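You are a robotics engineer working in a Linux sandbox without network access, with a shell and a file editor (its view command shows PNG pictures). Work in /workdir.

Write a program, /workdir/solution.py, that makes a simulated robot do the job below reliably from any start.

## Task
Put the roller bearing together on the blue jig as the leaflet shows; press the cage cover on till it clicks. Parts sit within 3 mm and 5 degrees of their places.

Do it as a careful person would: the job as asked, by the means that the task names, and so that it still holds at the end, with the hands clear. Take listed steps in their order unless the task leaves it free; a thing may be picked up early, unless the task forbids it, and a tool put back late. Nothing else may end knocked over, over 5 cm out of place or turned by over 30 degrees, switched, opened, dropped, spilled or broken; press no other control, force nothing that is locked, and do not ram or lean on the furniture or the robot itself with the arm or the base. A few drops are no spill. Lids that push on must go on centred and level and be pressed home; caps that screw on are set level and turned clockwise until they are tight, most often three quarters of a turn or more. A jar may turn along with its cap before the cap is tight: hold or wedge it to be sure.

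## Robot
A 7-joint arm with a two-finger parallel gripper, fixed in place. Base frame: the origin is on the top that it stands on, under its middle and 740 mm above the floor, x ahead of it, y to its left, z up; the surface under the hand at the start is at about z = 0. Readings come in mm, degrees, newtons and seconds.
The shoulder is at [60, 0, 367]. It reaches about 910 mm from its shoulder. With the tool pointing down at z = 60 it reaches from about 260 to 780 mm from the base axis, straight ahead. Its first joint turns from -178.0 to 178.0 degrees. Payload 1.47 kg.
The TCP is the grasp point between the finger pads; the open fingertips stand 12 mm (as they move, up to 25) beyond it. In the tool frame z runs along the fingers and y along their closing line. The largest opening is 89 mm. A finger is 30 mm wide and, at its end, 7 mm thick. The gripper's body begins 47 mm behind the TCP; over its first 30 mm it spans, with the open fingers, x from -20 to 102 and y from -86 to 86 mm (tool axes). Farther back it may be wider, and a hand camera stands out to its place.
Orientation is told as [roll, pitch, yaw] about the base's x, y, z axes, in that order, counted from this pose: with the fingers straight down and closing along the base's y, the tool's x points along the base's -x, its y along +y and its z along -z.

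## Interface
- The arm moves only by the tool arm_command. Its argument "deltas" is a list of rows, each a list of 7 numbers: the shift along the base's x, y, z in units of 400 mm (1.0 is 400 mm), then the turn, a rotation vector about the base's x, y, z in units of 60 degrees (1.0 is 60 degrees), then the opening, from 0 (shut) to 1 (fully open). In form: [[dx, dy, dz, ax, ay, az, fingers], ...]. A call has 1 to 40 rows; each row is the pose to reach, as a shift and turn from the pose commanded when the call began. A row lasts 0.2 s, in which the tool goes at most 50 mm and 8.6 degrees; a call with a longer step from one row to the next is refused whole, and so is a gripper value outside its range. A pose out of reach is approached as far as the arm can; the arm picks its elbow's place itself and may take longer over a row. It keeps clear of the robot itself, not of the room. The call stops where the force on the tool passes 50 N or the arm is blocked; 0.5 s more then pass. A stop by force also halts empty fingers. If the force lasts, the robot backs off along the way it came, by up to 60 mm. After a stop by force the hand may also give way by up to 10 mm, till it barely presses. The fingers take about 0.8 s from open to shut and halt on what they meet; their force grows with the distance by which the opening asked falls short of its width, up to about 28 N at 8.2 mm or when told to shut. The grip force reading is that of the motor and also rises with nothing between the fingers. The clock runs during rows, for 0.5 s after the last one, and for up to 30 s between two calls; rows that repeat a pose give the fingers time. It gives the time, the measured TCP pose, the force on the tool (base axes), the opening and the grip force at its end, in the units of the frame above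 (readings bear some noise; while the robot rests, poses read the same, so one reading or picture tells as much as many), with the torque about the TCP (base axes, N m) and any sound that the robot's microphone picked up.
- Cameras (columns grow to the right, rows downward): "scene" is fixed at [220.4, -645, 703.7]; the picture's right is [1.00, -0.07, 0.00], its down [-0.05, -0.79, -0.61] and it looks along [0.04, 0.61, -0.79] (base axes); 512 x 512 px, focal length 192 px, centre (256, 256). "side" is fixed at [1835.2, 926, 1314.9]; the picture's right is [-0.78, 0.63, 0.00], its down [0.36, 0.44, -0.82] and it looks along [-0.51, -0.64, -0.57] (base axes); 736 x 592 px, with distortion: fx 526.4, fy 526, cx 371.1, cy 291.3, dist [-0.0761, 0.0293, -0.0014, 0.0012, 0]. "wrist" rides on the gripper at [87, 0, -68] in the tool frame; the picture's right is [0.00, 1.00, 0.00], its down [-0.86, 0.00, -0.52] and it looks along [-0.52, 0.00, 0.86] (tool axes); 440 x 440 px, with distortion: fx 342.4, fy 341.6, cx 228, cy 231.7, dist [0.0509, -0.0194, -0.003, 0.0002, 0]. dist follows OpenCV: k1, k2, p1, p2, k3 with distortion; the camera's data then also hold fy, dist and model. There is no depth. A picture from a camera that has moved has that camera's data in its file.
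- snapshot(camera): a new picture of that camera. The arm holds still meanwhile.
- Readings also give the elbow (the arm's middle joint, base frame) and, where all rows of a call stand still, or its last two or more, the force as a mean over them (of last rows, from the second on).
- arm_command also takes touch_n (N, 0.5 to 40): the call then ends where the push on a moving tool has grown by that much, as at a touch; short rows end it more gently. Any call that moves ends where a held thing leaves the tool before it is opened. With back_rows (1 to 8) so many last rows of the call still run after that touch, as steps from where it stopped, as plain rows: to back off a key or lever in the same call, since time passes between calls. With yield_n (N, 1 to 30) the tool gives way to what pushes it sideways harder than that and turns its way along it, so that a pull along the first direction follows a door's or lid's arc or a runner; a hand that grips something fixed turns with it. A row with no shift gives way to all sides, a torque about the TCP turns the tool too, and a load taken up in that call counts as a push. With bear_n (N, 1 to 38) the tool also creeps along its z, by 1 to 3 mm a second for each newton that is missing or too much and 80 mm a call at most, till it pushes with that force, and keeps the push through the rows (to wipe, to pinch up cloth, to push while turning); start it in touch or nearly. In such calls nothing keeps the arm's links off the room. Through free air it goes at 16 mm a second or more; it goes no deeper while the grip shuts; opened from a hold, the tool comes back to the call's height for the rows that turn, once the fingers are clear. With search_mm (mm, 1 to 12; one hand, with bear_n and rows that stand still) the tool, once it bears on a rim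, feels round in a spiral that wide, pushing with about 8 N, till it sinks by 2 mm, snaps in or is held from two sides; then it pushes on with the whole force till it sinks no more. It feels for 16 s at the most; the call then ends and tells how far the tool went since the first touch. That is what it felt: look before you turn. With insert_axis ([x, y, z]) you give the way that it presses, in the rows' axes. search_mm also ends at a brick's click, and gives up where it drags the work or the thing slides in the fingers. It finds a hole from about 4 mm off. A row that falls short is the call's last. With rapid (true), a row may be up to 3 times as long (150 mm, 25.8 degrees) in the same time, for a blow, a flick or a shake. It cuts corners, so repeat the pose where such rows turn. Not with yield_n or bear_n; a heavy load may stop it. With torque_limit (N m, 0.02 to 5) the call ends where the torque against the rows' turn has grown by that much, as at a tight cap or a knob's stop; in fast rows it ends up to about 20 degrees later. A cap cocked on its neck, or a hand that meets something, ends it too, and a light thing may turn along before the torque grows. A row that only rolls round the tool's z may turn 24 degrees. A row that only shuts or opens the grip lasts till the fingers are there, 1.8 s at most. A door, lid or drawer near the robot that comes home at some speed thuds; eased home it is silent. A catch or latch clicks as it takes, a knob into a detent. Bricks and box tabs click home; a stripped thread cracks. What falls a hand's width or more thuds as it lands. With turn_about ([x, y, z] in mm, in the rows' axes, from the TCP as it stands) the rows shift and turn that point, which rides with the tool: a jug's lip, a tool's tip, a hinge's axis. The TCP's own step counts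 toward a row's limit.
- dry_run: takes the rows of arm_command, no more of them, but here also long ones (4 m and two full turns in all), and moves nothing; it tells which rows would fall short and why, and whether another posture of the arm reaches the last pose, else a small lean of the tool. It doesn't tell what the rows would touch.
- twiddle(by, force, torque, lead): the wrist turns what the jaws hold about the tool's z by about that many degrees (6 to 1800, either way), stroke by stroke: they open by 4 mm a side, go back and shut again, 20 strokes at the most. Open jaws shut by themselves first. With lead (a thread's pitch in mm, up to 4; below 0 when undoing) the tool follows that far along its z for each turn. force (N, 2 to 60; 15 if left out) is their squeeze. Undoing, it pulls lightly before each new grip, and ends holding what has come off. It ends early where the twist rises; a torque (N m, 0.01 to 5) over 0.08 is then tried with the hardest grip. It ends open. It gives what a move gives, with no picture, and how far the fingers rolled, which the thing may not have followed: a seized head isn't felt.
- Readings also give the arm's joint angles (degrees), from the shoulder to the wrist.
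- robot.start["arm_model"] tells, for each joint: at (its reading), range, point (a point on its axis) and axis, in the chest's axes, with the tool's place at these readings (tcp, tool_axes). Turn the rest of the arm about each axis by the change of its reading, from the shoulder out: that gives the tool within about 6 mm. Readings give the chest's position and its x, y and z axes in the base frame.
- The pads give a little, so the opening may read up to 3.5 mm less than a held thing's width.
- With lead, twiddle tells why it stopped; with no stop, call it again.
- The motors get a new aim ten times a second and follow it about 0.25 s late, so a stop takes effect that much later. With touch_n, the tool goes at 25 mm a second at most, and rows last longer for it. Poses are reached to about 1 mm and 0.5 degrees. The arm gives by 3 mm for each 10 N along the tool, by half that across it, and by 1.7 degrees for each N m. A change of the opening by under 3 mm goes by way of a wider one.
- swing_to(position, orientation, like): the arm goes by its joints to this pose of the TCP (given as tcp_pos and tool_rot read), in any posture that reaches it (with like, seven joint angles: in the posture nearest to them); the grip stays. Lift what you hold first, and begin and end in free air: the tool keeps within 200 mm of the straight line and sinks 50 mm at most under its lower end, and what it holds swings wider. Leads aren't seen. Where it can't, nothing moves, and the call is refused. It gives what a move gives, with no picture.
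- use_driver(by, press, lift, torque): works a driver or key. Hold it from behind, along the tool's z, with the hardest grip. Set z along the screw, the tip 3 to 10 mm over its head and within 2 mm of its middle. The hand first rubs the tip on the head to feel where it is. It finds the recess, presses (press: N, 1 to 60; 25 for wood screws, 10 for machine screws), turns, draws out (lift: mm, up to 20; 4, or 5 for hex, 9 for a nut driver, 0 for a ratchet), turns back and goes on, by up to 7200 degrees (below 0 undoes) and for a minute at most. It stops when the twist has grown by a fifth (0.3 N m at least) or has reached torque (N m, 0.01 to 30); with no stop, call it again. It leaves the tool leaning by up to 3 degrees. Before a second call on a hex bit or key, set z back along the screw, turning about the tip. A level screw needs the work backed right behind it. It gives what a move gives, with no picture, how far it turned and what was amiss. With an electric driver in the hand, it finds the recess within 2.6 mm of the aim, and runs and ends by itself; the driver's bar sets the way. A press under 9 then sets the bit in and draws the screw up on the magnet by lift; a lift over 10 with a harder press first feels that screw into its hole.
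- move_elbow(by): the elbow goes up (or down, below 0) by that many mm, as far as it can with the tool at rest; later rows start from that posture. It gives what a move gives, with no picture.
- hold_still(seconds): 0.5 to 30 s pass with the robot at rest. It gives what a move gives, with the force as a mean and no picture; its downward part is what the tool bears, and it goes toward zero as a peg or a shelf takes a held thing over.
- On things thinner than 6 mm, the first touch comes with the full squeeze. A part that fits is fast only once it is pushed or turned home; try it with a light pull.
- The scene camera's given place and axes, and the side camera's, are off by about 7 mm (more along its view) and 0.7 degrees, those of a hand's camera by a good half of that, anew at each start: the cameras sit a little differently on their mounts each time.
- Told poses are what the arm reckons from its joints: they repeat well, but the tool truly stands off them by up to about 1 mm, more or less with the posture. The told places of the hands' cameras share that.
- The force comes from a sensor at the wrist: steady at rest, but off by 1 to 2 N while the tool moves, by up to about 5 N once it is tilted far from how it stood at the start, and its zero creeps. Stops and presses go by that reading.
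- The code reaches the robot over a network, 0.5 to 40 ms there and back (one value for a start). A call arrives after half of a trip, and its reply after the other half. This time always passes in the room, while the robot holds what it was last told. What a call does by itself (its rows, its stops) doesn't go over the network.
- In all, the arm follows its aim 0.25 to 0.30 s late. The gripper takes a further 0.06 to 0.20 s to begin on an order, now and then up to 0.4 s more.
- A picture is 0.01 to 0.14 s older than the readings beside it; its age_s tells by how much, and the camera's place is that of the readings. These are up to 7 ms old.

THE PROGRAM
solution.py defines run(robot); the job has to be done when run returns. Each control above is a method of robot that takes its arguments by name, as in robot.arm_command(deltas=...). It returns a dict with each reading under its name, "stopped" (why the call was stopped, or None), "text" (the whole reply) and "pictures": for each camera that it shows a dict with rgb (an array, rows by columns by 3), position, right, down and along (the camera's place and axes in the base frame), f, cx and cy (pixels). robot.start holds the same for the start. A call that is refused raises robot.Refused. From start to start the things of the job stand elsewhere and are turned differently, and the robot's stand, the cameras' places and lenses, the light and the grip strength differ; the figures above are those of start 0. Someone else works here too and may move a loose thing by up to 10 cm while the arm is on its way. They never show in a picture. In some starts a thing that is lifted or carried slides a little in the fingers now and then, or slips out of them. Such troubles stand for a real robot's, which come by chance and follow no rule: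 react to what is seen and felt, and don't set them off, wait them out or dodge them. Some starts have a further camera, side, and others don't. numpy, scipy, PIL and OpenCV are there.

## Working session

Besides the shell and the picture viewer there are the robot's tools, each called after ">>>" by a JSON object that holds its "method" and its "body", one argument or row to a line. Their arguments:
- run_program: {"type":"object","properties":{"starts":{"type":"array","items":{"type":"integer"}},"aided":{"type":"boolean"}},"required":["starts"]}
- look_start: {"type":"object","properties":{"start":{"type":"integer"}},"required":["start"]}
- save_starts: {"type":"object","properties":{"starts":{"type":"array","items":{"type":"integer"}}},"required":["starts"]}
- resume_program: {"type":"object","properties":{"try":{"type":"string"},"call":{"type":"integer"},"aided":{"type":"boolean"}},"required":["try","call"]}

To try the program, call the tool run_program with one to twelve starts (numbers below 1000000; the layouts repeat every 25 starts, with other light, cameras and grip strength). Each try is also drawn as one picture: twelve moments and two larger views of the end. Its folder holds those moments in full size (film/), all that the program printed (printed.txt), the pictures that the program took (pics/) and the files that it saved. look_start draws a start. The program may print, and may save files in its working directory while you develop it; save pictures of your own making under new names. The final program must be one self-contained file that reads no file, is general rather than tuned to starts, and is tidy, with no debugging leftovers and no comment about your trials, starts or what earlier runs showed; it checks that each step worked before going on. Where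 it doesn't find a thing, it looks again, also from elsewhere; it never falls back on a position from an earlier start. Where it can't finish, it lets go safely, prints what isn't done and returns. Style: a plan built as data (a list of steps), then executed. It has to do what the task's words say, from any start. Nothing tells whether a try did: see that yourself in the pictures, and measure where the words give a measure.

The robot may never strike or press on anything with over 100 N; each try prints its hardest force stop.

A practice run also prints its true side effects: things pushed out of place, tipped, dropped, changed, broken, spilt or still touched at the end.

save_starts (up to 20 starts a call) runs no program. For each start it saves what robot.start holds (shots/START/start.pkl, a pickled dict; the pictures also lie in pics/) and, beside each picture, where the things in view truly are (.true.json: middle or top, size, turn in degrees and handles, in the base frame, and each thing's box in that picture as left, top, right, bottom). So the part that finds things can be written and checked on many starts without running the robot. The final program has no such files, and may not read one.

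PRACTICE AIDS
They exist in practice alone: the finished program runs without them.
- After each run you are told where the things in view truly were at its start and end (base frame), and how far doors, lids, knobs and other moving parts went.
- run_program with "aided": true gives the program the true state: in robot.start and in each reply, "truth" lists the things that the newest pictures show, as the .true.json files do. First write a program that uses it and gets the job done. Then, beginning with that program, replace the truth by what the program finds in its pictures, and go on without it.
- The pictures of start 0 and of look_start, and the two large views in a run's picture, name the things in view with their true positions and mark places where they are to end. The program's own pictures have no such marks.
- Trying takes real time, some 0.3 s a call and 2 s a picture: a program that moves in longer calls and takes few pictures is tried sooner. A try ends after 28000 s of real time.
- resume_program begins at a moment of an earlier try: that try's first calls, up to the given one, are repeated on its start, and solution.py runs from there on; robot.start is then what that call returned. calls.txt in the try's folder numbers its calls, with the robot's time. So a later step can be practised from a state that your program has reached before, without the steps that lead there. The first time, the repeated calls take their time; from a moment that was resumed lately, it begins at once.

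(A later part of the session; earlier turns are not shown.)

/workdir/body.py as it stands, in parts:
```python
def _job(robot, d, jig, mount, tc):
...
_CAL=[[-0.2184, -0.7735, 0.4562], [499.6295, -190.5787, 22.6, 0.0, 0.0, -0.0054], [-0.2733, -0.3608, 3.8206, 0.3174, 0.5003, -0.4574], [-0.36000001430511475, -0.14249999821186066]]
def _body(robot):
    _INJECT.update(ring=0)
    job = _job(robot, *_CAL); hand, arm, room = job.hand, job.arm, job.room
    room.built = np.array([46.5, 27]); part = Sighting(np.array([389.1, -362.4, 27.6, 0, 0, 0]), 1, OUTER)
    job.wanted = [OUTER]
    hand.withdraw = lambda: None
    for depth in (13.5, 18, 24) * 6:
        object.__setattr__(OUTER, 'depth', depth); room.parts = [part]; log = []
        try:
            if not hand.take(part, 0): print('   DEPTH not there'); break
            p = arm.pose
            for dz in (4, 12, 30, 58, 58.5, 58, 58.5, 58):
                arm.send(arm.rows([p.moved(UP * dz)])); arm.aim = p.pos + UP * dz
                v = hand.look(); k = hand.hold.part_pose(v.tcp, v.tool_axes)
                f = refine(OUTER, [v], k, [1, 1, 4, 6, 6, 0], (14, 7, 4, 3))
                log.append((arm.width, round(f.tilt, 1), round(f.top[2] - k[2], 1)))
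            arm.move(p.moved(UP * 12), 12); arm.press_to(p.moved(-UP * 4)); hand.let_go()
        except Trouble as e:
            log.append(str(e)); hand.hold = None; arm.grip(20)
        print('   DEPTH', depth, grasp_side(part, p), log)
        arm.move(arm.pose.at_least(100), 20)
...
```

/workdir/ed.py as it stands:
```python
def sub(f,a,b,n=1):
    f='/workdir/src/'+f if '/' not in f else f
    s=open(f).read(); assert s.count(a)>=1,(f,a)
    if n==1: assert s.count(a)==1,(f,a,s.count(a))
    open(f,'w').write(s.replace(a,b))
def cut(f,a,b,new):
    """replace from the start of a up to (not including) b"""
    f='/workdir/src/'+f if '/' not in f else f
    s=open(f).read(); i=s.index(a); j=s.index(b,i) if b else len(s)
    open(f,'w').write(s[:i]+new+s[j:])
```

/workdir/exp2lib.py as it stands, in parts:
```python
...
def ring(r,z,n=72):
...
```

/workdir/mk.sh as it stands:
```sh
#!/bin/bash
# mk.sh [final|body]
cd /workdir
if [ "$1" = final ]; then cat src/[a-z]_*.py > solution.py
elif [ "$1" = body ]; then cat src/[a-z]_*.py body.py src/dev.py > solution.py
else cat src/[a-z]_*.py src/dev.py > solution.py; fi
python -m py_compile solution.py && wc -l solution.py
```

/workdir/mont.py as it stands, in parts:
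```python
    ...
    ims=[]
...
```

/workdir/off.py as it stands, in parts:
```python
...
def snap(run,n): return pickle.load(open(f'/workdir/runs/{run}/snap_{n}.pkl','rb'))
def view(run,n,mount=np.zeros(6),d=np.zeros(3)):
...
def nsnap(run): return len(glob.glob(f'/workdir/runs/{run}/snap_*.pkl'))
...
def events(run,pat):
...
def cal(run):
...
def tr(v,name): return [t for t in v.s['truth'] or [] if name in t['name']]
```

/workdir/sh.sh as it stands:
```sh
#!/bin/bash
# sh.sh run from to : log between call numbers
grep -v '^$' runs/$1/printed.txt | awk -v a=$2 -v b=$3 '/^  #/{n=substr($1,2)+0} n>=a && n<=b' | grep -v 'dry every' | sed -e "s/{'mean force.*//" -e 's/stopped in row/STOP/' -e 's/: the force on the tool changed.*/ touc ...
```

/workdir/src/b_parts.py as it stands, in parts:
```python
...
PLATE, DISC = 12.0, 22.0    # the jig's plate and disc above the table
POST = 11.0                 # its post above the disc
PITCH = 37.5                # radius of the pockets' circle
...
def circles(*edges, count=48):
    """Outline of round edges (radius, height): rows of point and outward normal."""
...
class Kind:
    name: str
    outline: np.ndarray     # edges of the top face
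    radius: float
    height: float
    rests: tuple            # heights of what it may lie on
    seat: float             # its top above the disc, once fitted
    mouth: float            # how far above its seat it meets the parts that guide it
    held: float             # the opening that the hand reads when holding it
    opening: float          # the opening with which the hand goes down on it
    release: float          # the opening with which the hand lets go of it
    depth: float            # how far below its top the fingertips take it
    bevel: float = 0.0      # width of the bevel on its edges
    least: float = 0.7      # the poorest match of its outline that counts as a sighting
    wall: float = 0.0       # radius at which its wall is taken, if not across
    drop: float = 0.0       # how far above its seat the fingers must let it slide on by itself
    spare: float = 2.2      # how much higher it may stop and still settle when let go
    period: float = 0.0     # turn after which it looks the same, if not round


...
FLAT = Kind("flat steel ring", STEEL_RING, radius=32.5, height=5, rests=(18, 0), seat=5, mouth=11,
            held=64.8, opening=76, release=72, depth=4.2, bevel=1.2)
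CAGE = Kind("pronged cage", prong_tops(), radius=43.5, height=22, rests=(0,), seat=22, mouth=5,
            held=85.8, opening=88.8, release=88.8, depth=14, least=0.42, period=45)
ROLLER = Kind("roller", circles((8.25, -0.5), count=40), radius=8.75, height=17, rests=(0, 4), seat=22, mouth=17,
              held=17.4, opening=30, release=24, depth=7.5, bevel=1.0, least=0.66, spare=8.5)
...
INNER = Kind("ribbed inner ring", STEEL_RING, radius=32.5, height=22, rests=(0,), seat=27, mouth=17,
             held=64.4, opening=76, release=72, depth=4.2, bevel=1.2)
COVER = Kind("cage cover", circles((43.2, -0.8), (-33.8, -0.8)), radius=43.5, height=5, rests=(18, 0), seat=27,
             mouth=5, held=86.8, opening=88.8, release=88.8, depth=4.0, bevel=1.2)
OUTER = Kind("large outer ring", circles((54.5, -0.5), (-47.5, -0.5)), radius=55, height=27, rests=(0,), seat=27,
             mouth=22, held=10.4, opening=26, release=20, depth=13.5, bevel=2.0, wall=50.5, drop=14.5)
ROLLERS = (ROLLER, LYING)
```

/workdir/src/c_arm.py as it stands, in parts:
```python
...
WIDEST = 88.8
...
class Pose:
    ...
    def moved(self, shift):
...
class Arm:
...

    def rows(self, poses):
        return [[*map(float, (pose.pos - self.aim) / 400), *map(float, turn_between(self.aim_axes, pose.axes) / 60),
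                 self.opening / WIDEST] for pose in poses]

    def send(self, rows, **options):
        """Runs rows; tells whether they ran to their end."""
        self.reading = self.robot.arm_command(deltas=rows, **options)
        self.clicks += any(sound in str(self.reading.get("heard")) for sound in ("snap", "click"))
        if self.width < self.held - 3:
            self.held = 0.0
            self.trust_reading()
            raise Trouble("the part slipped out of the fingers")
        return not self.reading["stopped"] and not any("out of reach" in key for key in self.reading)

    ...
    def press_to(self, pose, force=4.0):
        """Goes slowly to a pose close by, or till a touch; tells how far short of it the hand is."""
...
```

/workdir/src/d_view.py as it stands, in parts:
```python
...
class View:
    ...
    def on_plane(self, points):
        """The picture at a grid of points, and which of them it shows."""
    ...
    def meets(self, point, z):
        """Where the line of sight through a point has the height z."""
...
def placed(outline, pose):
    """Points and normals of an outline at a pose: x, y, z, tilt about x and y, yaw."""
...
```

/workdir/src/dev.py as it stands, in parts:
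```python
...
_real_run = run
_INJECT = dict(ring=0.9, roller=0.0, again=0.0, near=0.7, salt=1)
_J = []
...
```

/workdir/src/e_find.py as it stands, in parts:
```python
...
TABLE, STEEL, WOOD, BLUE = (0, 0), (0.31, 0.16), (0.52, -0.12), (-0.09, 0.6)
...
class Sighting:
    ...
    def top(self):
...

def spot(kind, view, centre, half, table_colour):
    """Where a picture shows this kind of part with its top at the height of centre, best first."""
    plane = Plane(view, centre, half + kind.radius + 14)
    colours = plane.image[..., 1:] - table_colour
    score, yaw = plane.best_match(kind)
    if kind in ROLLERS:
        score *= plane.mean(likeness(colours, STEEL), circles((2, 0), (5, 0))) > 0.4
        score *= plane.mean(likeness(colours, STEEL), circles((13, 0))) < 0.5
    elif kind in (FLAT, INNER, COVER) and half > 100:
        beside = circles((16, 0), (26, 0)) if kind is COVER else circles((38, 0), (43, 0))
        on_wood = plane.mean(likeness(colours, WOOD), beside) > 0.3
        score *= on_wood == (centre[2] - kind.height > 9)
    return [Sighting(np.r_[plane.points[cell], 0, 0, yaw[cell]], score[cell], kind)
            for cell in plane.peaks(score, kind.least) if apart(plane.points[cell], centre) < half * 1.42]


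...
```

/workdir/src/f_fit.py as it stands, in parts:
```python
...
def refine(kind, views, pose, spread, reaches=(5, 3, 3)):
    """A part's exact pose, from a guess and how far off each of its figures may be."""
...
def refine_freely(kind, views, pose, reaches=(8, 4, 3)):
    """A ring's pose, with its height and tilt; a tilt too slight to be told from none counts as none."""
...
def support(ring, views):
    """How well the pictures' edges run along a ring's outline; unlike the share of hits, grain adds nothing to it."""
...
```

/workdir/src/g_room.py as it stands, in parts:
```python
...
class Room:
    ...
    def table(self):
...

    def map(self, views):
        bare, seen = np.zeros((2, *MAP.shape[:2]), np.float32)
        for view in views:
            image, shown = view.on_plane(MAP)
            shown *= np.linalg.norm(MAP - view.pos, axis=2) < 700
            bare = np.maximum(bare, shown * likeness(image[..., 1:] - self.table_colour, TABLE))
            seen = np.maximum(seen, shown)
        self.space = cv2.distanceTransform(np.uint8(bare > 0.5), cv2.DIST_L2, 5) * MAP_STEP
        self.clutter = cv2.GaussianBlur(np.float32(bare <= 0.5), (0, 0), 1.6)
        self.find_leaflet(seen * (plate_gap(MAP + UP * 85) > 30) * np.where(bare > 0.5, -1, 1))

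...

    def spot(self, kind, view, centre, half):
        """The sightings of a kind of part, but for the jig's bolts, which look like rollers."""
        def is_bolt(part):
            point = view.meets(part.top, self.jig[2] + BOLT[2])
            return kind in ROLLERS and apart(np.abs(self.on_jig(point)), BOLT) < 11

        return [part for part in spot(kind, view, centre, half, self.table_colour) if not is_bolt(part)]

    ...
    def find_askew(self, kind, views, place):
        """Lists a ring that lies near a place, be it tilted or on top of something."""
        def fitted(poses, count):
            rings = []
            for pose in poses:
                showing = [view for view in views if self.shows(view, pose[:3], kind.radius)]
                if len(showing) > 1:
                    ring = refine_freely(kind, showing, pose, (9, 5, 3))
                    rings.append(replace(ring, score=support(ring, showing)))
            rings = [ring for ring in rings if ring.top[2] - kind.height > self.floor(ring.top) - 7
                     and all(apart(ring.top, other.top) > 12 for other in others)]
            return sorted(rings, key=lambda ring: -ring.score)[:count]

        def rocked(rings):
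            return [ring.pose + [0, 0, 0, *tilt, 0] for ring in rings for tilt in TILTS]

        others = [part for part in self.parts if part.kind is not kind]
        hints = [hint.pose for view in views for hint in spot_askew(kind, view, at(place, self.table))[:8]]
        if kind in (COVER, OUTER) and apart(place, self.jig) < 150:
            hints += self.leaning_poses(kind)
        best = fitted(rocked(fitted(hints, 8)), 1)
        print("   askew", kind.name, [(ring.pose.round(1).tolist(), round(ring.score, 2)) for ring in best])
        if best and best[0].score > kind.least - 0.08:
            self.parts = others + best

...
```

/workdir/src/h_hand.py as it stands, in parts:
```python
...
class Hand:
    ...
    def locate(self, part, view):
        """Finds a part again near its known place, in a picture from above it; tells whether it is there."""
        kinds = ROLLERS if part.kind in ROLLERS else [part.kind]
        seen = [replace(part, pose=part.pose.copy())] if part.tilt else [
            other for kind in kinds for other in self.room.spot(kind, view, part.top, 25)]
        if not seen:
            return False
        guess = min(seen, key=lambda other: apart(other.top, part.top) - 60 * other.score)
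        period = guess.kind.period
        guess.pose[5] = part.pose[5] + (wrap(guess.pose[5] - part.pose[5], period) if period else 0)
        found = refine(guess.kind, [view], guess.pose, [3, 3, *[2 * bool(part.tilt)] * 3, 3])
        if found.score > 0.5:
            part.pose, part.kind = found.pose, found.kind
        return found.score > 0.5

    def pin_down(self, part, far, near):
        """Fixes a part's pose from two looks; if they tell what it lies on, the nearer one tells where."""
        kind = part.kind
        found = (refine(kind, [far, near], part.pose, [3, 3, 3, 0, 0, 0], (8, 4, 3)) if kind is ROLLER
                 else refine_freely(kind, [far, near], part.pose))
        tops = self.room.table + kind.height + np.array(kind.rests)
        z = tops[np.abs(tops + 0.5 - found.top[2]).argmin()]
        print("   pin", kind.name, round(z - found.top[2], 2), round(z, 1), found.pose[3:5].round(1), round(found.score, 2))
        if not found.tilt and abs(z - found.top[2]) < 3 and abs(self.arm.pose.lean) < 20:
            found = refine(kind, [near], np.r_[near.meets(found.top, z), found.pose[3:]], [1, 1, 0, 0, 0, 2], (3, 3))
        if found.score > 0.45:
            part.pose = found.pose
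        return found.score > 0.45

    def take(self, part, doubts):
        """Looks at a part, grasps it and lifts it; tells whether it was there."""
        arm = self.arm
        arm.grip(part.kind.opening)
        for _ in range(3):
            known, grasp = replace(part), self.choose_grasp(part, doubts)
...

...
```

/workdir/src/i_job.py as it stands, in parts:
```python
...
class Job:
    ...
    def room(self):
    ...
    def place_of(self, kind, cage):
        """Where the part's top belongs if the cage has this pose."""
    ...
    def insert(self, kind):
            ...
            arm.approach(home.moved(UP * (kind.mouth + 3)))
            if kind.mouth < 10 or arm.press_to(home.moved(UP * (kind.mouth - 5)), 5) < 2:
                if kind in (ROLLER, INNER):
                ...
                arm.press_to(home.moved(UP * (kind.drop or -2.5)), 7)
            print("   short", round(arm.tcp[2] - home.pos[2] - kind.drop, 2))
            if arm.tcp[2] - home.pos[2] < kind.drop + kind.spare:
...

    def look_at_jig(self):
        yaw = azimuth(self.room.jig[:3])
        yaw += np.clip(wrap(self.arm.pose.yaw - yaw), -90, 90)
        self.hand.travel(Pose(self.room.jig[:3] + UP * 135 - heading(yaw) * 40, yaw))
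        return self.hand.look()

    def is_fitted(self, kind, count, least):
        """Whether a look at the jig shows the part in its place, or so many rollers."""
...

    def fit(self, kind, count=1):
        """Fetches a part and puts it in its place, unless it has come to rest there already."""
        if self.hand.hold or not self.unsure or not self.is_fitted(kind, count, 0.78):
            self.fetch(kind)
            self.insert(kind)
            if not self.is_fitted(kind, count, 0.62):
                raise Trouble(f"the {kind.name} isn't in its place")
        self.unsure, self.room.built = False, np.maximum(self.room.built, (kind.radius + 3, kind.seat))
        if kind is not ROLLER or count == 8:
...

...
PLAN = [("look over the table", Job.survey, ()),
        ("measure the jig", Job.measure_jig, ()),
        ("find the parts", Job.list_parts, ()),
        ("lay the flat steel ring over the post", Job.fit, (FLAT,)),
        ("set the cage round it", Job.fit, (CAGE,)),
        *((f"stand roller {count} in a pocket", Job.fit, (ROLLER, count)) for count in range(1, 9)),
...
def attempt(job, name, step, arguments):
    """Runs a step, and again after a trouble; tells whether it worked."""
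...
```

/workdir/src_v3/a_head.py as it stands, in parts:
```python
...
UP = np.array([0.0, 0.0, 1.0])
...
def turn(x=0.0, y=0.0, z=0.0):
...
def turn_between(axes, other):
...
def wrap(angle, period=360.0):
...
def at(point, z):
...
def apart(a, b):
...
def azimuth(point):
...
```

```bash
cd /workdir && ./sh.sh 023_start314 562 592 260; ./sh.sh 023_start314 92 125 200
```

```text
  #564 20  t646.5 [388.6 200.5 143.6] [0.1 0.1 -52.2] F[0.3 -0.4 -0.4] w30.0 g0.0 J[23 5 8 147 -1 28 -96]  
  #565 2  t647.5 [389.2 216.2 143.3] [0.1 0.1 -45.0] F[0.2 -0.3 0.0] w30.0 g0.0 J[23 6 10 145 -2 29 -100]  
  #566 snap 108
  #569 7  t650.2 [397.7 223.8 143.4] [-0.1 0.0 -0.1] F[0.3 -0.5 0.1] w30.0 g0.0 J[19 8 14 142 -4 30 -143]  
  #570 snap 109
  #571 5  t651.9 [397.0 222.1 66.0] [-0.1 0.0 -0.2] F[0.2 -0.3 0.1] w30.0 g0.1 J[22 22 10 142 -13 17 -137]  
  #572 snap 110
   pin roller 0.38 21.1 [0. 0.] 1.0
  #573 4  t653.4 [397.2 222.7 48.7] [-0.1 0.0 -0.2] F[0.3 -0.4 -0.2] w30.0 g0.1 J[24 25 7 141 -13 14 -137]  
  #574 5 {'touch_n': 4.0} t654.9 [397.1 222.4 38.6] [-0.1 0.0 -0.2] F[0.0 -0.3 -0.3] w30.0 g0.2 J[25 27 6 140 -13 13 -136]  
  #575 1  t656.3 [397.0 222.4 38.4] [-0.1 0.0 -0.2] F[0.2 -0.4 0.2] w0.0 g19.5 J[25 27 6 140 -13 13 -136]  
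stand roller 8 in a pocket: the fingers didn't close on the roller
  #576 1  t657.3 [397.1 222.5 38.5] [-0.1 0.0 -0.2] F[0.3 -0.3 0.1] w8.0 g0.1 J[25 27 6 140 -13 13 -136]  
  #577 6  t659.1 [396.8 222.7 82.1] [-0.1 0.0 -0.2] F[0.4 -0.5 0.0] w8.0 g0.1 J[22 19 10 142 -10 19 -138]  
  #578 dry would fall short: row 13, 14, 15, 16, 17, 18, 19, 20 (row 13: joint 7 at its end (1 is at the shoulder); short by 6.0 mm and 122.0 degrees; another posture of t
  #579 dry would fall short: row 9, 10, 11, 12, 13, 14 (row 9: joint 7 at its end (1 is at the shoulder); short by 10.0 mm and 122.0 degrees; another posture of the arm re
  #580 dry would fall short: row 10, 11, 12, 13, 14, 15 (row 10: joint 7 at its end (1 is at the shoulder); short by 6.0 mm and 108.0 degrees; another posture of the arm r
  #581 dry would fall short: row 10, 11, 12, 13, 14 (row 10: joint 7 at its end (1 is at the shoulder); short by 10.0 mm and 107.0 degrees; another posture of the arm reac
  #582 dry would fall short: row 10, 11, 12, 13, 14, 15 (row 10: joint 7 at its end (1 is at the shoulder); short by 9.0 mm and 122.0 degrees; another posture of the arm r
  #583 dry would fall short: row 11, 12, 13, 14, 15, 16 (row 11: joint 7 at its end (1 is at the shoulder); short by 7.0 mm and 107.0 degrees; another posture of the arm r
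  #584 dry would fall short: row 11, 12, 13, 14, 15, 16 (row 11: joint 2, 7 at its end (1 is at the shoulder); short by 10.0 mm and 104.0 degrees; another posture of the a
  #585 dry would fall short: row 11, 12, 13, 14, 15, 16, 17 (row 11: joint 2, 7 at its end (1 is at the shoulder); short by 11.0 mm and 119.0 degrees; another posture of t
  #586 dry would fall short: row 12, 13, 14, 15, 16, 17, 18 (row 12: joint 2, 7 at its end (1 is at the shoulder); short by 7.0 mm and 100.0 degrees; another posture of th
  #587 dry would fall short: row 12, 13, 14, 15, 16, 17, 18 (row 12: joint 2, 7 at its end (1 is at the shoulder); short by 7.0 mm and 91.0 degrees; another posture of the
  #588 dry would fall short: row 12, 13, 14, 15, 16, 17, 18, 19 (row 12: joint 2, 7 at its end (1 is at the shoulder); short by 9.0 mm and 110.0 degrees; another posture o
  #589 dry would fall short: row 13, 14, 15, 16, 17, 18, 19, 20 (row 13: joint 2, 7 at its end (1 is at the shoulder); short by 6.0 mm and 79.0 degrees; another posture of
stand roller 8 in a pocket: there is no clear way for the hand
  #590 dry would fall short: row 13, 14, 15, 16, 17, 18, 19, 20 (row 13: joint 7 at its end (1 is at the shoulder); short by 6.0 mm and 122.0 degrees; another posture of t
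  #591 dry would fall short: row 9, 10, 11, 12, 13, 14 (row 9: joint 7 at its end (1 is at the shoulder); short by 10.0 mm and 122.0 degrees; another posture of the arm re
  #592 dry would fall short: row 10, 11, 12, 13, 14, 15 (row 10: joint 7 at its end (1 is at the shoulder); short by 6.0 mm and 108.0 degrees; another posture of the arm r
  #92 4  t126.3 [442.5 -323.6 45.3] [0.3 -0.1 149.7] F[0.1 -0.2 0.0] w76.4 g0.1 J[-29 37 -10 120 13 25 -19]  
  #93 4 {'touch_n': 4.0} t127.7 [442.3 -323.0 38.4] [-0.1 0.1 150.2] F[0.3 -0.2 -0.3] w76.0 g0.0 J[-30 38 -9 120 14 24 -20]  
  #94 1  t129.4 [442.4 -323.0 38.6] [-0.1 0.1 150.2] F[0.0 -0.1 -0.4] w64.0 g26.0 J[-30 38 -9 120 14 24 -20]  
  #95 5  t131.0 [442.5 -323.0 78.6] [-0.1 0.1 150.2] F[0.0 0.1 -1.2] w64.0 g25.3 J[-29 32 -11 121 12 28 -19]  
   inject flat steel ring near 10.7 at [-0.  0. 57.] w 0.0
  #98 7  t135.0 [430.1 -133.4 79.5] [0.0 0.3 165.3] F[0.1 -0.2 -0.3] w0.0 g20.6 J[-12 18 -7 145 7 17 -10] injected 
lay the flat steel ring over the post: the part slipped out of the fingers
  #99 1  t136.4 [430.1 -133.4 79.4] [0.0 0.3 165.3] F[0.1 -0.1 -0.3] w8.0 g0.0 J[-12 18 -7 145 7 17 -10]  
  #100 3  t137.6 [429.9 -133.3 82.3] [0.0 0.3 165.3] F[0.3 -0.3 -0.5] w8.0 g0.1 J[-12 18 -7 145 7 18 -10]  
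  #102 4  t138.9 [391.2 -123.5 156.5] [0.0 -0.3 165.3] F[0.2 0.0 -0.3] w8.0 g0.0 J[-10 -2 -10 152 -1 30 -5]  
  #103 snap 34
   inject truth [([1.0, -36.0, 31.0], 15)]
   seated flat steel ring [-0.2  -0.51  0.  ] 0.94
== set the cage round it
  #104 1  t140.6 [391.1 -123.5 156.5] [0.0 -0.3 165.3] F[0.2 -0.2 -0.2] w88.7 g0.0 J[-10 -2 -10 152 -1 30 -5]  
  #106 6  t142.4 [366.9 -173.9 299.9] [-0.1 29.8 150.4] F[2.2 0.6 -1.2] w88.7 g0.1 J[-24 -42 -8 169 -11 24 8]  
  #107 snap 35
  #109 3  t143.6 [392.4 -119.8 299.7] [0.1 29.8 160.2] F[1.9 0.3 -0.8] w88.7 g0.0 J[-15 -42 -6 169 -9 23 6]  
  #110 snap 36
  #112 3  t144.8 [407.6 -61.3 299.6] [0.0 29.8 169.8] F[2.3 0.3 -1.2] w88.7 g0.1 J[-7 -42 -4 169 -7 23 5]  
  #113 snap 37
   askew pronged cage (array([ 432.9, -103.6,   54.5,  -14.6,    7.4,   26.2]), 0.47)
  #114 1  t152.9 [407.6 -61.6 299.6] [0.0 29.9 169.8] F[2.4 0.2 -0.9] w88.7 g0.0 J[-7 -42 -4 169 -7 23 5]  
  #117 7  t155.8 [412.1 62.8 125.5] [-0.1 -0.2 144.9] F[0.3 -0.3 -0.4] w88.7 g0.0 J[-10 4 19 152 -3 24 47]  
  #118 snap 38
  #119 4  t157.3 [412.5 62.8 52.4] [0.0 -0.2 145.7] F[0.2 -0.1 -0.3] w88.7 g0.0 J[-3 20 9 150 -18 10 58]  
  #120 snap 39
   pin pronged cage 1.03 22.1 [-0.  0.] 0.83
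  #121 4  t158.8 [413.0 61.7 38.4] [0.1 -0.2 145.7] F[0.1 -0.5 -0.5] w88.7 g0.0 J[-1 24 7 149 -20 8 59]  
  #122 8 {'touch_n': 4.0} t161.0 [413.2 62.1 21.5] [0.0 -0.2 145.7] F[0.0 0.1 -0.4] w88.7 g0.0 J[2 27 4 148 -21 5 60]  
  #123 1  t162.7 [413.2 62.1 21.6] [0.0 -0.1 145.6] F[0.4 0.5 0.5] w85.7 g25.4 J[2 27 4 148 -21 5 60]  
  #124 7  t164.7 [412.7 62.3 79.1] [0.0 -0.2 145.7] F[0.1 0.0 -2.9] w85.7 g25.8 J[-7 15 14 151 -13 15 54]  
   inject pronged cage near 11.6 at [-0.  0. 59.] w 0.0
```

```bash
cd /workdir && timeout 500 python t26.py 2>&1 | tail -8
```

```text
023_start311 [np.float64(1.5), np.float64(1.3), np.float64(1.2), np.float64(1.5), np.float64(1.1), np.float64(3.1), np.float64(1.5), np.float64(0.9), np.float64(1.6)]
023_start314 [np.float64(1.1), np.float64(0.9), np.float64(1.5), np.float64(0.6), np.float64(3.7), np.float64(2.1), np.float64(0.5), np.float64(0.3), np.float64(-0.4), np.float64(3.6)]
0 131
[np.float64(0.0), np.float64(0.0), np.float64(0.0), np.float64(0.0), np.float64(0.0), np.float64(0.0)] [np.float64(0.0), np.float64(0.01), np.float64(0.01), np.float64(0.29), np.float64(0.29), np.float64(0.33)]
[np.float64(0.0), np.float64(0.0), np.float64(0.0), np.float64(0.0), np.float64(0.0), np.float64(0.0)] [np.float64(0.0), np.float64(0.0), np.float64(0.0), np.float64(0.35), np.float64(0.35), np.float64(0.36)]
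4 18
[np.float64(0.69), np.float64(0.74), np.float64(0.74), np.float64(0.74), np.float64(0.74), np.float64(0.75)] [np.float64(0.76), np.float64(0.76), np.float64(0.77), np.float64(0.77), np.float64(0.79), np.float64(1.0)]
[np.float64(0.69), np.float64(0.74), np.float64(0.74), np.float64(0.75), np.float64(0.75), np.float64(0.75)] [np.float64(0.76), np.float64(0.77), np.float64(0.77), np.float64(0.78), np.float64(0.88), np.float64(0.97)]
```

```bash
cd /workdir && cp -r src src_v4 && cat > e1.py <<'EOF'
from ed import *
# parts
sub('b_parts.py','''    wall: float = 0.0 ''','''    proof: float = 0.7      # the poorest match that shows it in its place on the jig
    wall: float = 0.0 ''')
sub('b_parts.py','depth=14, least=0.42, period=45)','depth=14, least=0.42, proof=0.55, period=45)')
sub('b_parts.py','held=64.4, opening=76, release=72, depth=4.2, bevel=1.2)','held=64.4, opening=76, release=72, depth=4.2, bevel=1.2, proof=0.52)')
sub('b_parts.py','mouth=22, held=10.4, opening=26, release=20, depth=13.5, bevel=2.0, wall=50.5, drop=14.5)','mouth=27, held=10.4, opening=26, release=20, depth=23.5, bevel=2.0, wall=50.5, drop=24.3)')
sub('b_parts.py','''POST = 11.0 ''','''TRAY = 4.0                  # the floor of the rollers' tray
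POST = 11.0 ''')
sub('b_parts.py','rests=(0, 4), seat=22','rests=(0, TRAY), seat=22')
# arm: long turns
cut('c_arm.py','    def rows(self, poses):','    def send(','''    def rows(self, poses):
        """Rows for a chain of poses; a turn that grows past half a circle keeps its sense."""
        rows, turned = [], np.zeros(3)
        for pose in poses:
            short = turn_between(self.aim_axes, pose.axes)
            long = short * (1 - 360 / max(np.linalg.norm(short), 1e-6))
            turned = min(short, long, key=lambda way: np.linalg.norm(way - turned))
            rows.append(np.r_[(pose.pos - self.aim) / 400, turned / 60, self.opening / WIDEST].tolist())
        return rows

''')
# spot: wood test moves into a flag
sub('e_find.py','def spot(kind, view, centre, half, table_colour):','def spot(kind, view, centre, half, table_colour, level_known):')
sub('e_find.py','elif kind in (FLAT, INNER, COVER) and half > 100:','elif kind in (FLAT, INNER, COVER) and not level_known:')
sub('g_room.py','def spot(self, kind, view, centre, half):','def spot(self, kind, view, centre, half, level_known=False):')
sub('g_room.py','return [part for part in spot(kind, view, centre, half, self.table_colour) if not is_bolt(part)]','return [part for part in spot(kind, view, centre, half, self.table_colour, level_known) if not is_bolt(part)]')
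sub('h_hand.py','self.room.spot(kind, view, part.top, 25)]','self.room.spot(kind, view, part.top, 25, level_known=True)]')
# roller level
sub('g_room.py','''    def map(self, views):''','''    def level_under(self, roller, view):
        """The height of what a roller rests on; the blue all round it tells the tray from the table."""
        floor = self.floor(roller.top)
        image, shown = view.on_plane(at(roller.top, floor + TRAY / 2) + circles((12, 0), (14, 0))[None, :, :3])
        blue = np.sum(shown * (image[..., 2] - self.table_colour[1] > BLUE[1] / 2)) / max(shown.sum(), 1)
        return floor + TRAY * (floor == self.table and blue > 0.52)

    def map(self, views):''')
sub('h_hand.py','''        if found.score > 0.5:
            part.pose, part.kind = found.pose, found.kind
''','''        if found.kind in ROLLERS:
            found.pose[:3] = view.meets(found.top, self.room.level_under(found, view) + found.kind.height)
        if found.score > 0.5:
            part.pose, part.kind = found.pose, found.kind
''')
cut('h_hand.py','    def pin_down(','    def take(','''    def pin_down(self, part, far, near):
        """Fixes a part's pose from two looks; if it is known what the part lies on, the nearer one tells where."""
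        kind = part.kind
        if kind is ROLLER:
            found = refine(kind, [near], part.pose, [3, 3, 0, 0, 0, 0], (10, 4, 3))
        else:
            found = refine_freely(kind, [far, near], part.pose)
            tops = self.room.table + kind.height + np.array(kind.rests)
            z = tops[np.abs(tops + 0.5 - found.top[2]).argmin()]
            if not found.tilt and abs(z - found.top[2]) < 3 and abs(self.arm.pose.lean) < 20:
                level = np.r_[near.meets(found.top, z), found.pose[3:]]
                found = refine(kind, [near], level, [1, 1, 0, 0, 0, 2], (3, 3))
        print("   pin", kind.name, (found.pose - part.pose)[:3].round(1), found.pose[2:5].round(1), round(found.score, 2))
        if found.score > 0.45:
            part.pose = found.pose
        return found.score > 0.45

''')
# askew: must not reach into what it lies on
sub('g_room.py','''            rings = [ring for ring in rings if ring.top[2] - kind.height > self.floor(ring.top) - 7
                     and all(apart(ring.top, other.top) > 12 for other in others)]
            return sorted(rings, key=lambda ring: -ring.score)[:count]
''','''            return sorted(filter(is_possible, rings), key=lambda ring: -ring.score)[:count]

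        def is_possible(ring):
            foot, _ = placed(circles((kind.radius - 3, -kind.height), count=16), ring.pose)
            return (all(point[2] > self.floor(point) - 7 for point in foot)
                    and all(apart(ring.top, other.top) > 12 for other in others))
''')
# job
cut('i_job.py','''            if kind.mouth < 10 or''','''            print("   short"''','''            if kind not in (ROLLER, INNER):
                arm.press_to(home.moved(UP * (kind.drop or -2.5)), 7)
            elif arm.press_to(home.moved(UP * (kind.mouth - 5)), 5) < 2:
                true = np.r_[self.cage[:5] if kind is ROLLER else self.room.jig[:5], self.room.jig[5]]
                home = home.moved(self.place_of(kind, true) - self.place_of(kind, self.cage))
                arm.press_to(home.moved(-UP * 2.5), 7)
''')
sub('i_job.py','''        yaw = azimuth(self.room.jig[:3])
        yaw += np.clip(wrap(self.arm.pose.yaw - yaw), -90, 90)
''','''        yaw = azimuth(self.room.jig[:3]) + np.clip(self.arm.pose.spin, -90, 90)
''')
sub('i_job.py','def is_fitted(self, kind, count, least):','def is_fitted(self, kind, count):')
sub('i_job.py','''round(found.score, 2))
        if found.score < least or apart(found.top, seat) > 2.6 or abs(found.pose[5] - seat[5]) > 4:''','''round(support(found, [view]), 2))
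        if support(found, [view]) < kind.proof or apart(found.top, seat) > 2.6 or abs(found.pose[5] - seat[5]) > 4:''')
sub('i_job.py','self.is_fitted(kind, count, 0.78)','self.is_fitted(kind, count)')
sub('i_job.py','self.is_fitted(kind, count, 0.62)','self.is_fitted(kind, count)')
sub('i_job.py','''        self.unsure, self.room.built = False, np.maximum(''','''        self.unsure, self.lost_at = False, None
        self.room.built = np.maximum(''')
EOF
python e1.py && grep -n "lost_at" src/i_job.py && cat t25.py
```

```text
19:        self.views = self.cage = self.lost_at = None
87:        if self.lost_at is not None and not hand.hold:
88:            self.search(kind, self.lost_at)
91:                self.lost_at = None
214:        self.unsure, self.lost_at = False, None
250:            hand.hold, self.lost_at = None, arm.tcp
from off import *
import time,re
K={k.name:k for k in (FLAT,CAGE,INNER,COVER,OUTER)}
B={FLAT:(20,11),CAGE:(35.5,11),INNER:(46.5,22),COVER:(46.5,27),OUTER:(46.5,27)}
def room_for(run):
    off,jig,m,tc=cal(run); r=Room(jig,tc); r.front=np.array([5000.,0,0]); r.facing=180; return r,off,m
cases=[]
for pat in sys.argv[1:]:
  for d in sorted(glob.glob(f'runs/{pat}*')):
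    run=os.path.basename(d); seen=set()
    for n,l in events(run,'   askew'):
        kind=[k for nm,k in K.items() if nm in l][0]
        r,off,m=room_for(run); r.built=np.array(B[kind]); vs=[view(run,k,m,off) for k in (n-2,n-1,n)]
        t=tr(vs[1],kind.name); p=Pose.of(vs[1].tcp,vs[1].tool_axes); place=vs[1].tcp+heading(p.yaw)*40
        if t and apart(t[0]['centre'],place)>130: t=[]
        key=(kind.name,tuple(t[0]['centre']) if t else None)
        if key in seen or (t and not t[0]['tilt'] and os.environ.get('T')): continue
        seen.add(key)
        r.parts=[Sighting(np.r_[x['centre'][:2],x['foot_top_z'][1],0,0,0],1,K[x['name']]) for x in truth(vs) if x['name'] in K and x['name']!=kind.name and apart(x['centre'],r.jig)>10]
        t0=time.time(); print(run[-7:],n,[(x['centre'],x['tilt']) for x in t],end=' '); r.find_askew(kind,vs,place)
        if os.environ.get('V'): print(round(time.time()-t0,1))
```

```bash
cd /workdir && sed -i 's/^_INJECT = dict(ring=0.9/_INJECT = dict(ring=0.0/' src/dev.py && ./mk.sh && timeout 560 python t25.py 023 2>&1 | cut -c1-220
```

```text
1475 solution.py
tart300 41 [([683.0, 149.0, 11.0], 0)]    askew pronged cage [([682.8, 147.7, 19.4, 0.0, 0.0, 42.1], 0.6)]
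tart300 117 [([472.0, -75.0, 11.0], 0)]    askew ribbed inner ring [([471.9, -75.5, 18.5, -0.8, -2.5, 0.0], 0.92)]
tart300 123 []    askew ribbed inner ring [([483.6, -3.1, 54.9, -7.7, 23.4, 0.0], 0.57)]
tart300 135 [([461.0, 173.0, 30.0], 41)]    askew cage cover [([459.8, 172.7, 29.0, -27.5, -30.1, 0.0], 0.88)]
tart303 37 []    askew pronged cage []
tart303 43 [([390.0, 212.0, 37.0], 5)]    askew pronged cage [([389.0, 212.7, 48.0, -1.5, -5.6, 0.3], 0.65)]
tart303 87 []    askew cage cover [([395.2, 197.3, 52.5, 11.7, -2.9, 0.0], 0.53)]
tart303 93 []    askew large outer ring [([399.9, 206.8, 60.0, 9.6, 16.9, 0.0], 0.8)]
tart303 99 [([550.0, 332.0, 14.0], 0)]    askew large outer ring [([416.4, 213.9, 50.9, 0.9, 10.3, 0.0], 0.76)]
tart305 37 []    askew pronged cage []
tart305 43 [([485.0, 217.0, 36.0], 4)]    askew pronged cage [([483.7, 217.5, 44.5, 0.9, -2.6, -2.3], 0.64)]
tart305 96 []    askew cage cover [([475.0, 215.0, 58.3, 5.7, -18.8, 0.0], 0.52)]
tart305 104 [([651.0, 100.0, 2.0], 0)]    askew cage cover [([651.0, 100.3, 4.0, 0.0, -0.0, 0.0], 0.98)]
tart305 114 [([593.0, 527.0, 14.0], 0)]    askew large outer ring []
tart307 37 [([590.0, -210.0, 10.0], 13)]    askew flat steel ring [([589.5, -209.7, 11.5, 0.3, 13.9, 0.0], 0.95)]
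tart307 96 [([515.0, -152.0, 38.0], 35)]    askew cage cover [([514.1, -150.9, 40.9, -34.8, 12.4, 0.0], 0.95)]
tart307 106 [([807.0, -46.0, 14.0], 0)]    askew large outer ring []
tart307 112 [([810.0, -41.0, 14.0], 0)]    askew large outer ring []
tart307 120 [([390.0, -362.0, 14.0], 0)]    askew large outer ring []
tart307 126 [([392.0, -367.0, 14.0], 0)]    askew large outer ring []
tart311 37 []    askew pronged cage []
tart311 42 [([377.0, 122.0, 11.0], 0)]    askew pronged cage [([376.8, 120.8, 21.3, 0.0, -0.0, -0.9], 0.56)]
tart311 91 []    askew cage cover [([545.6, 142.3, 60.2, 9.5, -17.0, 0.0], 0.5)]
tart311 97 [([792.0, 319.0, 20.0], 0)]    askew cage cover [([791.8, 318.6, 21.5, 0.0, 0.0, 0.0], 0.89)]
tart311 105 [([608.0, 96.0, 27.0], 35)]    askew cage cover [([608.3, 94.4, 25.5, 25.5, 23.4, 0.0], 0.9)]
tart314 37 []    askew pronged cage [([431.1, -102.8, 61.0, -13.2, 2.1, 26.4], 0.11)]
tart314 43 [([437.0, -99.0, 37.0], 14)]    askew pronged cage [([435.7, -95.1, 47.7, -14.7, 1.7, 9.5], 0.6)]
```

```bash
cd /workdir && cat > t28.py <<'EOF'
from off import *
K={k.name:k for k in (FLAT,CAGE,INNER,COVER,OUTER)}
res={}
for d in sorted(glob.glob('runs/02[23]_*')):
    run=os.path.basename(d)
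    if not os.path.exists(d+'/snap_33.pkl'): continue
    off,jig,m,tc=cal(run)
    for n,l in events(run,'   pin (?!roller)'):
        kind=[k for nm,k in K.items() if nm in l][0]
        far,near=view(run,n-1,m,off),view(run,n,m,off)
        t=tr(near,kind.name)
        if not t: print('no truth',run,n,l); continue
        t=t[0]
        import re
        tilt=[float(x) for x in re.findall(r'\[([^\]]*)\]',l)[0].split()]
        ax=turn(*tilt)[:,2]
        best=None
        for yaw in (np.arange(0,45,5) if kind.period else [0]):
            f=refine_freely(kind,[far,near],np.r_[np.array(t['centre'])+ax*kind.height/2,tilt,yaw])
            s=(support(f,[far]),support(f,[near]))
            if best is None or sum(s)>sum(best): best=s
        res.setdefault(kind.name,[]).append((round(best[0],2),round(best[1],2),t['tilt'],run[-3:],n))
for k,r in res.items(): print(k,len(r),sorted(r,key=lambda x:x[0]+x[1])[:5],[x for x in r if x[2]])
EOF
timeout 560 python t28.py 2>&1 | cut -c1-500
```

```text
Traceback (most recent call last):
  File "/workdir/t28.py", line 15, in <module>
    tilt=[float(x) for x in re.findall(r'\[([^\]]*)\]',l)[0].split()]
                            ~~~~~~~~~~~~~~~~~~~~~~~~~~~~~^^^
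IndexError: list index out of range
```

```bash
cd /workdir && sed -i "s/tilt=\[float(x) for x in re.findall(r'\\\\\[(\[^\\\\\]\]\*)\\\\\]',l)\[0\].split()\]/tilt=[float(x) for x in (re.findall(r'\\\\[([^\\\\]]*)\\\\]',l)+['0 0'])[0].split()]/" t28.py && grep -n "tilt=" t28.py && timeout 560 python t28.py 2>&1 | cut -c1-500
```

```text
15:        tilt=[float(x) for x in (re.findall(r'\[([^\]]*)\]',l)+['0 0'])[0].split()]
flat steel ring 18 [(0.88, 0.83, 0, '314', 33), (0.89, 0.83, 0, '233', 33), (0.9, 0.82, 0, '237', 33), (0.89, 0.84, 0, '311', 33), (0.9, 0.85, 0, '227', 33)] [(0.93, 0.88, 13, '307', 39)]
pronged cage 30 [(-0.0, 0.52, 0, '241', 37), (-0.04, 0.87, 0, '311', 39), (0.79, 0.8, 5, '303', 45), (0.78, 0.81, 0, '314', 56), (0.79, 0.82, 4, '305', 45)] [(0.79, 0.8, 5, '303', 45), (0.79, 0.82, 4, '305', 45), (0.8, 0.81, 14, '314', 45)]
ribbed inner ring 16 [(0.92, 0.77, 0, '237', 86), (0.89, 0.82, 0, '233', 75), (0.9, 0.81, 0, '300', 119), (0.91, 0.81, 0, '300', 113), (0.91, 0.82, 0, '227', 87)] []
cage cover 28 [(0.86, 0.84, 0, '237', 90), (0.89, 0.82, 0, '300', 129), (0.87, 0.85, 0, '303', 89), (0.89, 0.85, 0, '234', 88), (0.87, 0.87, 0, '235', 79)] [(0.96, 0.89, 35, '307', 98), (0.92, 0.88, 35, '311', 132)]
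large outer ring 22 [(0.85, 0.53, 0, '233', 85), (0.87, 0.52, 0, '307', 116), (0.86, 0.53, 0, '307', 122), (0.87, 0.53, 0, '227', 97), (0.89, 0.52, 0, '237', 94)] []
```

```bash
cd /workdir && cat > e2.py <<'EOF'
from ed import *
sub('g_room.py','''        if best and best[0].score > kind.least - 0.08:
''','''        rivals = [part.score for part in self.parts if part.kind is kind]
        if best and best[0].score > max([kind.least - 0.08, *rivals]):
''')
sub('h_hand.py','''                found = refine(kind, [near], level, [1, 1, 0, 0, 0, 2], (3, 3))
''','''                found = refine(kind, [near], level, [1, 1, 0, 0, 0, 2], (3, 3))
            elif support(found, [far]) < kind.proof:
                return False
''')
s=open('/workdir/body.py').read()
s=s[:s.index('def _body')]+'''def _body(robot):
    _INJECT.update(ring=0)
    global PROBES
    PROBES = ((0, 0),) * 2
    job = _job(robot, *_CAL); hand, arm, room = job.hand, job.arm, job.room
    room.built = np.array([46.5, 27]); room.parts = [Sighting(np.array([389.1, -362.4, 27.6, 0, 0, 0]), 1, OUTER)]
    job.wanted = [OUTER]
    job.find_cage = lambda view: None
    for step in PLAN[-3:]:
        if not attempt(job, *step): break
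'''
open('/workdir/body.py','w').write(s)
EOF
python e2.py && ./mk.sh body
```

```text
1497 solution.py
```

>>> {"method": "resume_program", "body": {
  "try": "023_start307",
  "call": 540,
  "aided": true
}}

```text
start 307: the program ran to its end; ended at 711 s after 79 calls; force stops 0; side effects: none; picture: runs/028_start307/film.png
truly, at the start (base frame, mm): flat steel ring middle [682.0, -287.0, 21.0], turned 22.0 degrees; pronged cage middle [377.0, -52.0, 11.0], turned -162.0 degrees; ribbed inner ring middle [601.0, -64.0, 11.0], turned 105.0 degrees; large outer ring middle [805.0, -49.0, 14.0], turned 44.0 degrees; bearing roller middle [251.0, -173.0, 13.0], turned 73.0 degrees; bearing roller middle [261.0, -24.0, 9.0], turned -61.0 degrees; bearing roller middle [376.0, -457.0, 9.0], turned -166.0 degrees; bearing roller middle [181.0, -172.0, 13.0], turned 78.0 degrees; bearing roller middle [505.0, -343.0, 9.0], turned -3.0 degrees; bearing roller middle [322.0, -314.0, 9.0], turned -159.0 degrees; bearing roller middle [485.0, -78.0, 9.0], turned 168.0 degrees; bearing roller middle [472.0, -396.0, 9.0], turned 142.0 degrees; cage cover middle [789.0, -243.0, 20.0], turned 22.0 degrees; leaflet middle [485.0, 129.0, 133.0], turned -3.0 degrees
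truly, at the end (base frame, mm): pronged cage middle [501.0, -191.0, 33.0], turned -179.0 degrees; ribbed inner ring middle [500.0, -190.0, 38.0], turned 63.0 degrees; large outer ring middle [500.0, -191.0, 36.0], turned 84.0 degrees; bearing roller middle [500.0, -153.0, 36.0], turned -47.0 degrees; bearing roller middle [464.0, -192.0, 36.0], turned -60.0 degrees; bearing roller middle [474.0, -165.0, 36.0], turned -75.0 degrees; bearing roller middle [475.0, -217.0, 36.0], turned 148.0 degrees; cage cover middle [501.0, -191.0, 47.0], turned 97.0 degrees; shallow tray middle [262.0, -196.0, 6.0], turned 4.0 degrees; leaflet middle [485.0, 145.0, 133.0], turned -2.0 degrees; ring rest middle [743.0, -262.0, 9.0], turned 22.0 degrees
```

```bash
cd /workdir && ./sh.sh 028_start307 0 200 200 | grep -v 'snap' | tail -42; cat > t29.py <<'EOF'
from off import *
for pat in sys.argv[1:]:
  for d in sorted(glob.glob(f'runs/{pat}*')):
    run=os.path.basename(d); last={}
    for n in range(1,nsnap(run)+1):
        for t in snap(run,n)['truth'] or []:
            if t['name'] in ('leaflet','shallow tray','ring rest'):
                k=t['name']; c=t['centre']
                if k in last and apart(c,last[k][0])>1.5: print(run,k,last[k],'->',c,n)
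                last[k]=(c,n)
EOF
python t29.py 022 023
```

```text
   pin large outer ring [ 0.4 -0.1 -0. ] [27.6 -0.   0. ] 0.96
  #33 4  t653.9 [510.4 32.9 55.6] [0.0 0.1 -179.9] F[0.4 0.0 -0.1] w25.9 g0.0 J[-20 31 21 130 -29 23 25]  
  #34 12 {'touch_n': 4.0} t655.4 [510.2 32.8 48.2] [0.0 0.0 -179.9] F[-0.1 -0.3 -0.2] w25.9 g0.1 J[-19 32 20 130 -30 22 26] STOP 5 touch
lower the outer ring over the rollers: a finger met something on its way round the large outer ring
  #35 5  t657.0 [510.1 32.7 82.5] [0.0 0.1 -179.9] F[0.5 -0.1 0.0] w25.9 g0.1 J[-22 27 24 132 -25 26 22]  
  #37 8  t659.1 [464.7 -172.0 157.5] [0.2 0.2 152.5] F[-0.3 0.1 -0.2] w25.9 g0.1 J[-43 12 20 135 -7 34 10]  
   seated large outer ring [0.78 0.8  0.  ] 0.45
  #39 1  t660.0 [463.8 -171.8 157.5] [0.2 0.2 152.5] F[0.2 0.1 -0.4] w25.9 g0.1 J[-43 12 20 135 -7 34 10]  
  #42 5  t663.1 [484.8 -61.4 133.9] [0.2 0.0 150.2] F[0.1 -0.1 -0.5] w25.9 g0.0 J[-31 14 22 137 -11 30 30]  
  #44 4  t664.5 [484.4 -61.1 64.4] [0.2 0.0 150.2] F[-0.2 -0.2 0.2] w25.9 g0.1 J[-28 26 17 136 -22 20 38]  
   pin large outer ring [-0.  -0.3 -0. ] [27.6  0.  -0. ] 0.92
  #46 4  t666.0 [484.9 -61.9 55.3] [0.2 0.0 150.2] F[0.2 0.1 0.0] w25.9 g0.1 J[-27 28 16 135 -23 19 39]  
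  #47 4  t667.3 [484.9 -61.7 55.5] [0.2 0.0 150.2] F[0.2 -0.3 -0.1] w25.9 g0.0 J[-27 28 16 135 -23 19 39]  
  #48 12 {'touch_n': 4.0} t670.3 [484.3 -61.4 28.8] [-0.3 0.0 149.7] F[0.2 -0.1 -0.3] w25.9 g0.1 J[-25 32 13 134 -25 15 41]  
  #49 1  t671.4 [484.2 -60.9 28.9] [-0.3 0.0 149.8] F[-0.5 1.4 0.1] w10.3 g20.1 J[-25 32 13 134 -25 15 40]  
  #50 8  t673.6 [484.5 -61.4 86.5] [0.2 0.0 149.7] F[-0.1 0.1 -5.5] w10.3 g20.2 J[-30 22 19 137 -19 23 36]  
  #52 6  t675.5 [462.9 -225.9 87.3] [0.0 0.1 134.9] F[0.1 -0.2 -5.9] w10.3 g19.6 J[-46 26 15 130 -15 26 27]  
   hold large outer ring [0.91 0.54 0.  ] 0.42
   slid [-0.01 -0.01  1.87] 0.45
  #54 4  t676.9 [463.4 -225.5 82.8] [0.0 0.1 134.9] F[0.0 -0.1 -5.7] w10.3 g19.9 J[-45 26 15 130 -15 25 27]  
  #55 3 {'touch_n': 7} t678.1 [463.3 -225.9 77.4] [0.0 0.1 134.9] F[0.0 0.0 -5.7] w10.3 g20.2 J[-45 27 14 130 -16 25 27]  
   short 0.07
  #56 1  t679.2 [463.3 -225.9 77.5] [0.0 0.1 134.9] F[-0.1 -0.6 -0.6] w19.9 g0.1 J[-45 27 14 130 -16 25 27]  
  #57 3  t680.3 [463.5 -225.8 82.6] [0.0 0.1 134.9] F[0.1 -0.3 -0.4] w19.9 g0.1 J[-45 26 14 130 -15 25 27]  
  #59 4  t681.7 [468.1 -164.5 157.6] [0.1 0.2 140.6] F[0.2 0.1 -0.6] w19.9 g0.1 J[-44 12 22 135 -8 34 23]  
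   seated large outer ring [ 0.93 -0.77  0.  ] 0.85
  #61 1  t682.9 [468.3 -164.7 157.7] [0.1 0.2 140.6] F[0.0 -0.1 -0.5] w0.0 g15.1 J[-44 12 22 135 -8 34 23]  
  #63 16  t686.9 [547.9 -211.8 93.7] [0.0 0.0 -113.4] F[0.1 0.2 -0.1] w0.0 g15.3 J[-54 38 32 112 -32 38 -68]  
  #64 12 {'touch_n': 5} t689.6 [548.0 -211.3 73.5] [0.0 0.0 -113.5] F[-0.2 -0.2 0.4] w0.0 g15.9 J[-54 41 31 112 -35 37 -66] STOP 11 touch
  #65 4  t691.0 [548.0 -211.6 93.2] [0.0 0.0 -113.5] F[-0.1 -0.5 -0.2] w0.0 g15.6 J[-55 39 33 112 -33 38 -68]  
  #67 4  t692.4 [450.9 -169.6 93.7] [0.1 0.0 -113.5] F[0.1 -0.3 -0.6] w0.0 g15.8 J[-62 24 36 136 -32 27 -67]  
  #68 12 {'touch_n': 5} t695.0 [450.8 -170.1 73.5] [0.0 0.0 -113.5] F[-0.5 0.2 1.0] w0.0 g15.5 J[-59 28 32 136 -36 24 -64] STOP 10 touch
  #69 4  t696.3 [450.6 -169.2 93.6] [0.0 0.0 -113.5] F[-0.1 0.0 -0.1] w0.0 g14.5 J[-62 24 35 137 -32 27 -67]  
  #71 13  t699.5 [520.3 -141.7 93.7] [-0.1 -0.1 156.6] F[0.1 -0.2 -0.3] w0.0 g15.3 J[-34 27 16 125 -15 29 17]  
  #72 12 {'touch_n': 5} t702.1 [520.9 -141.3 73.5] [-0.1 -0.1 156.7] F[0.0 -0.7 0.0] w0.0 g15.5 J[-34 31 16 125 -18 27 19] STOP 10 touch
  #73 4  t703.5 [520.6 -141.6 93.7] [-0.1 -0.1 156.7] F[0.1 -0.3 -0.2] w0.0 g15.7 J[-35 28 17 125 -16 29 18]  
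  #75 4  t704.9 [478.3 -239.6 93.6] [-0.2 -0.1 156.6] F[0.0 -0.1 -0.2] w0.0 g15.8 J[-46 27 16 125 -14 29 4]  
  #76 12 {'touch_n': 5} t707.6 [478.5 -239.1 73.5] [-0.1 -0.1 156.7] F[-0.1 0.0 0.1] w0.0 g15.8 J[-45 30 14 125 -16 26 5] STOP 11 touch
  #77 4  t708.9 [477.8 -239.2 93.3] [-0.1 -0.1 156.6] F[0.4 -0.4 -0.3] w0.0 g15.0 J[-46 27 15 126 -14 29 4]  
   round [-0.1 -0.1 -0.1 -0.1]
  #79 6  t710.7 [408.0 -150.7 220.0] [-0.1 0.0 156.7] F[0.1 -0.3 -0.9] w0.0 g15.1 J[-46 -8 23 145 5 43 -4]  
cpu 5.3
022_start234 leaflet ([595.0, 469.0, 133.0], 6) -> [539.0, -760.0, 133.0] 16
022_start234 leaflet ([539.0, -760.0, 133.0], 16) -> [595.0, 469.0, 133.0] 19
022_start241 leaflet ([548.0, 561.0, 133.0], 6) -> [489.0, -710.0, 133.0] 16
022_start241 leaflet ([489.0, -710.0, 133.0], 16) -> [548.0, 561.0, 133.0] 19
023_start311 shallow tray ([432.0, -33.0, 6.0], 71) -> [433.0, -35.0, 6.0] 72
023_start311 ring rest ([764.0, 274.0, 9.0], 93) -> [751.0, 287.0, 9.0] 94
```

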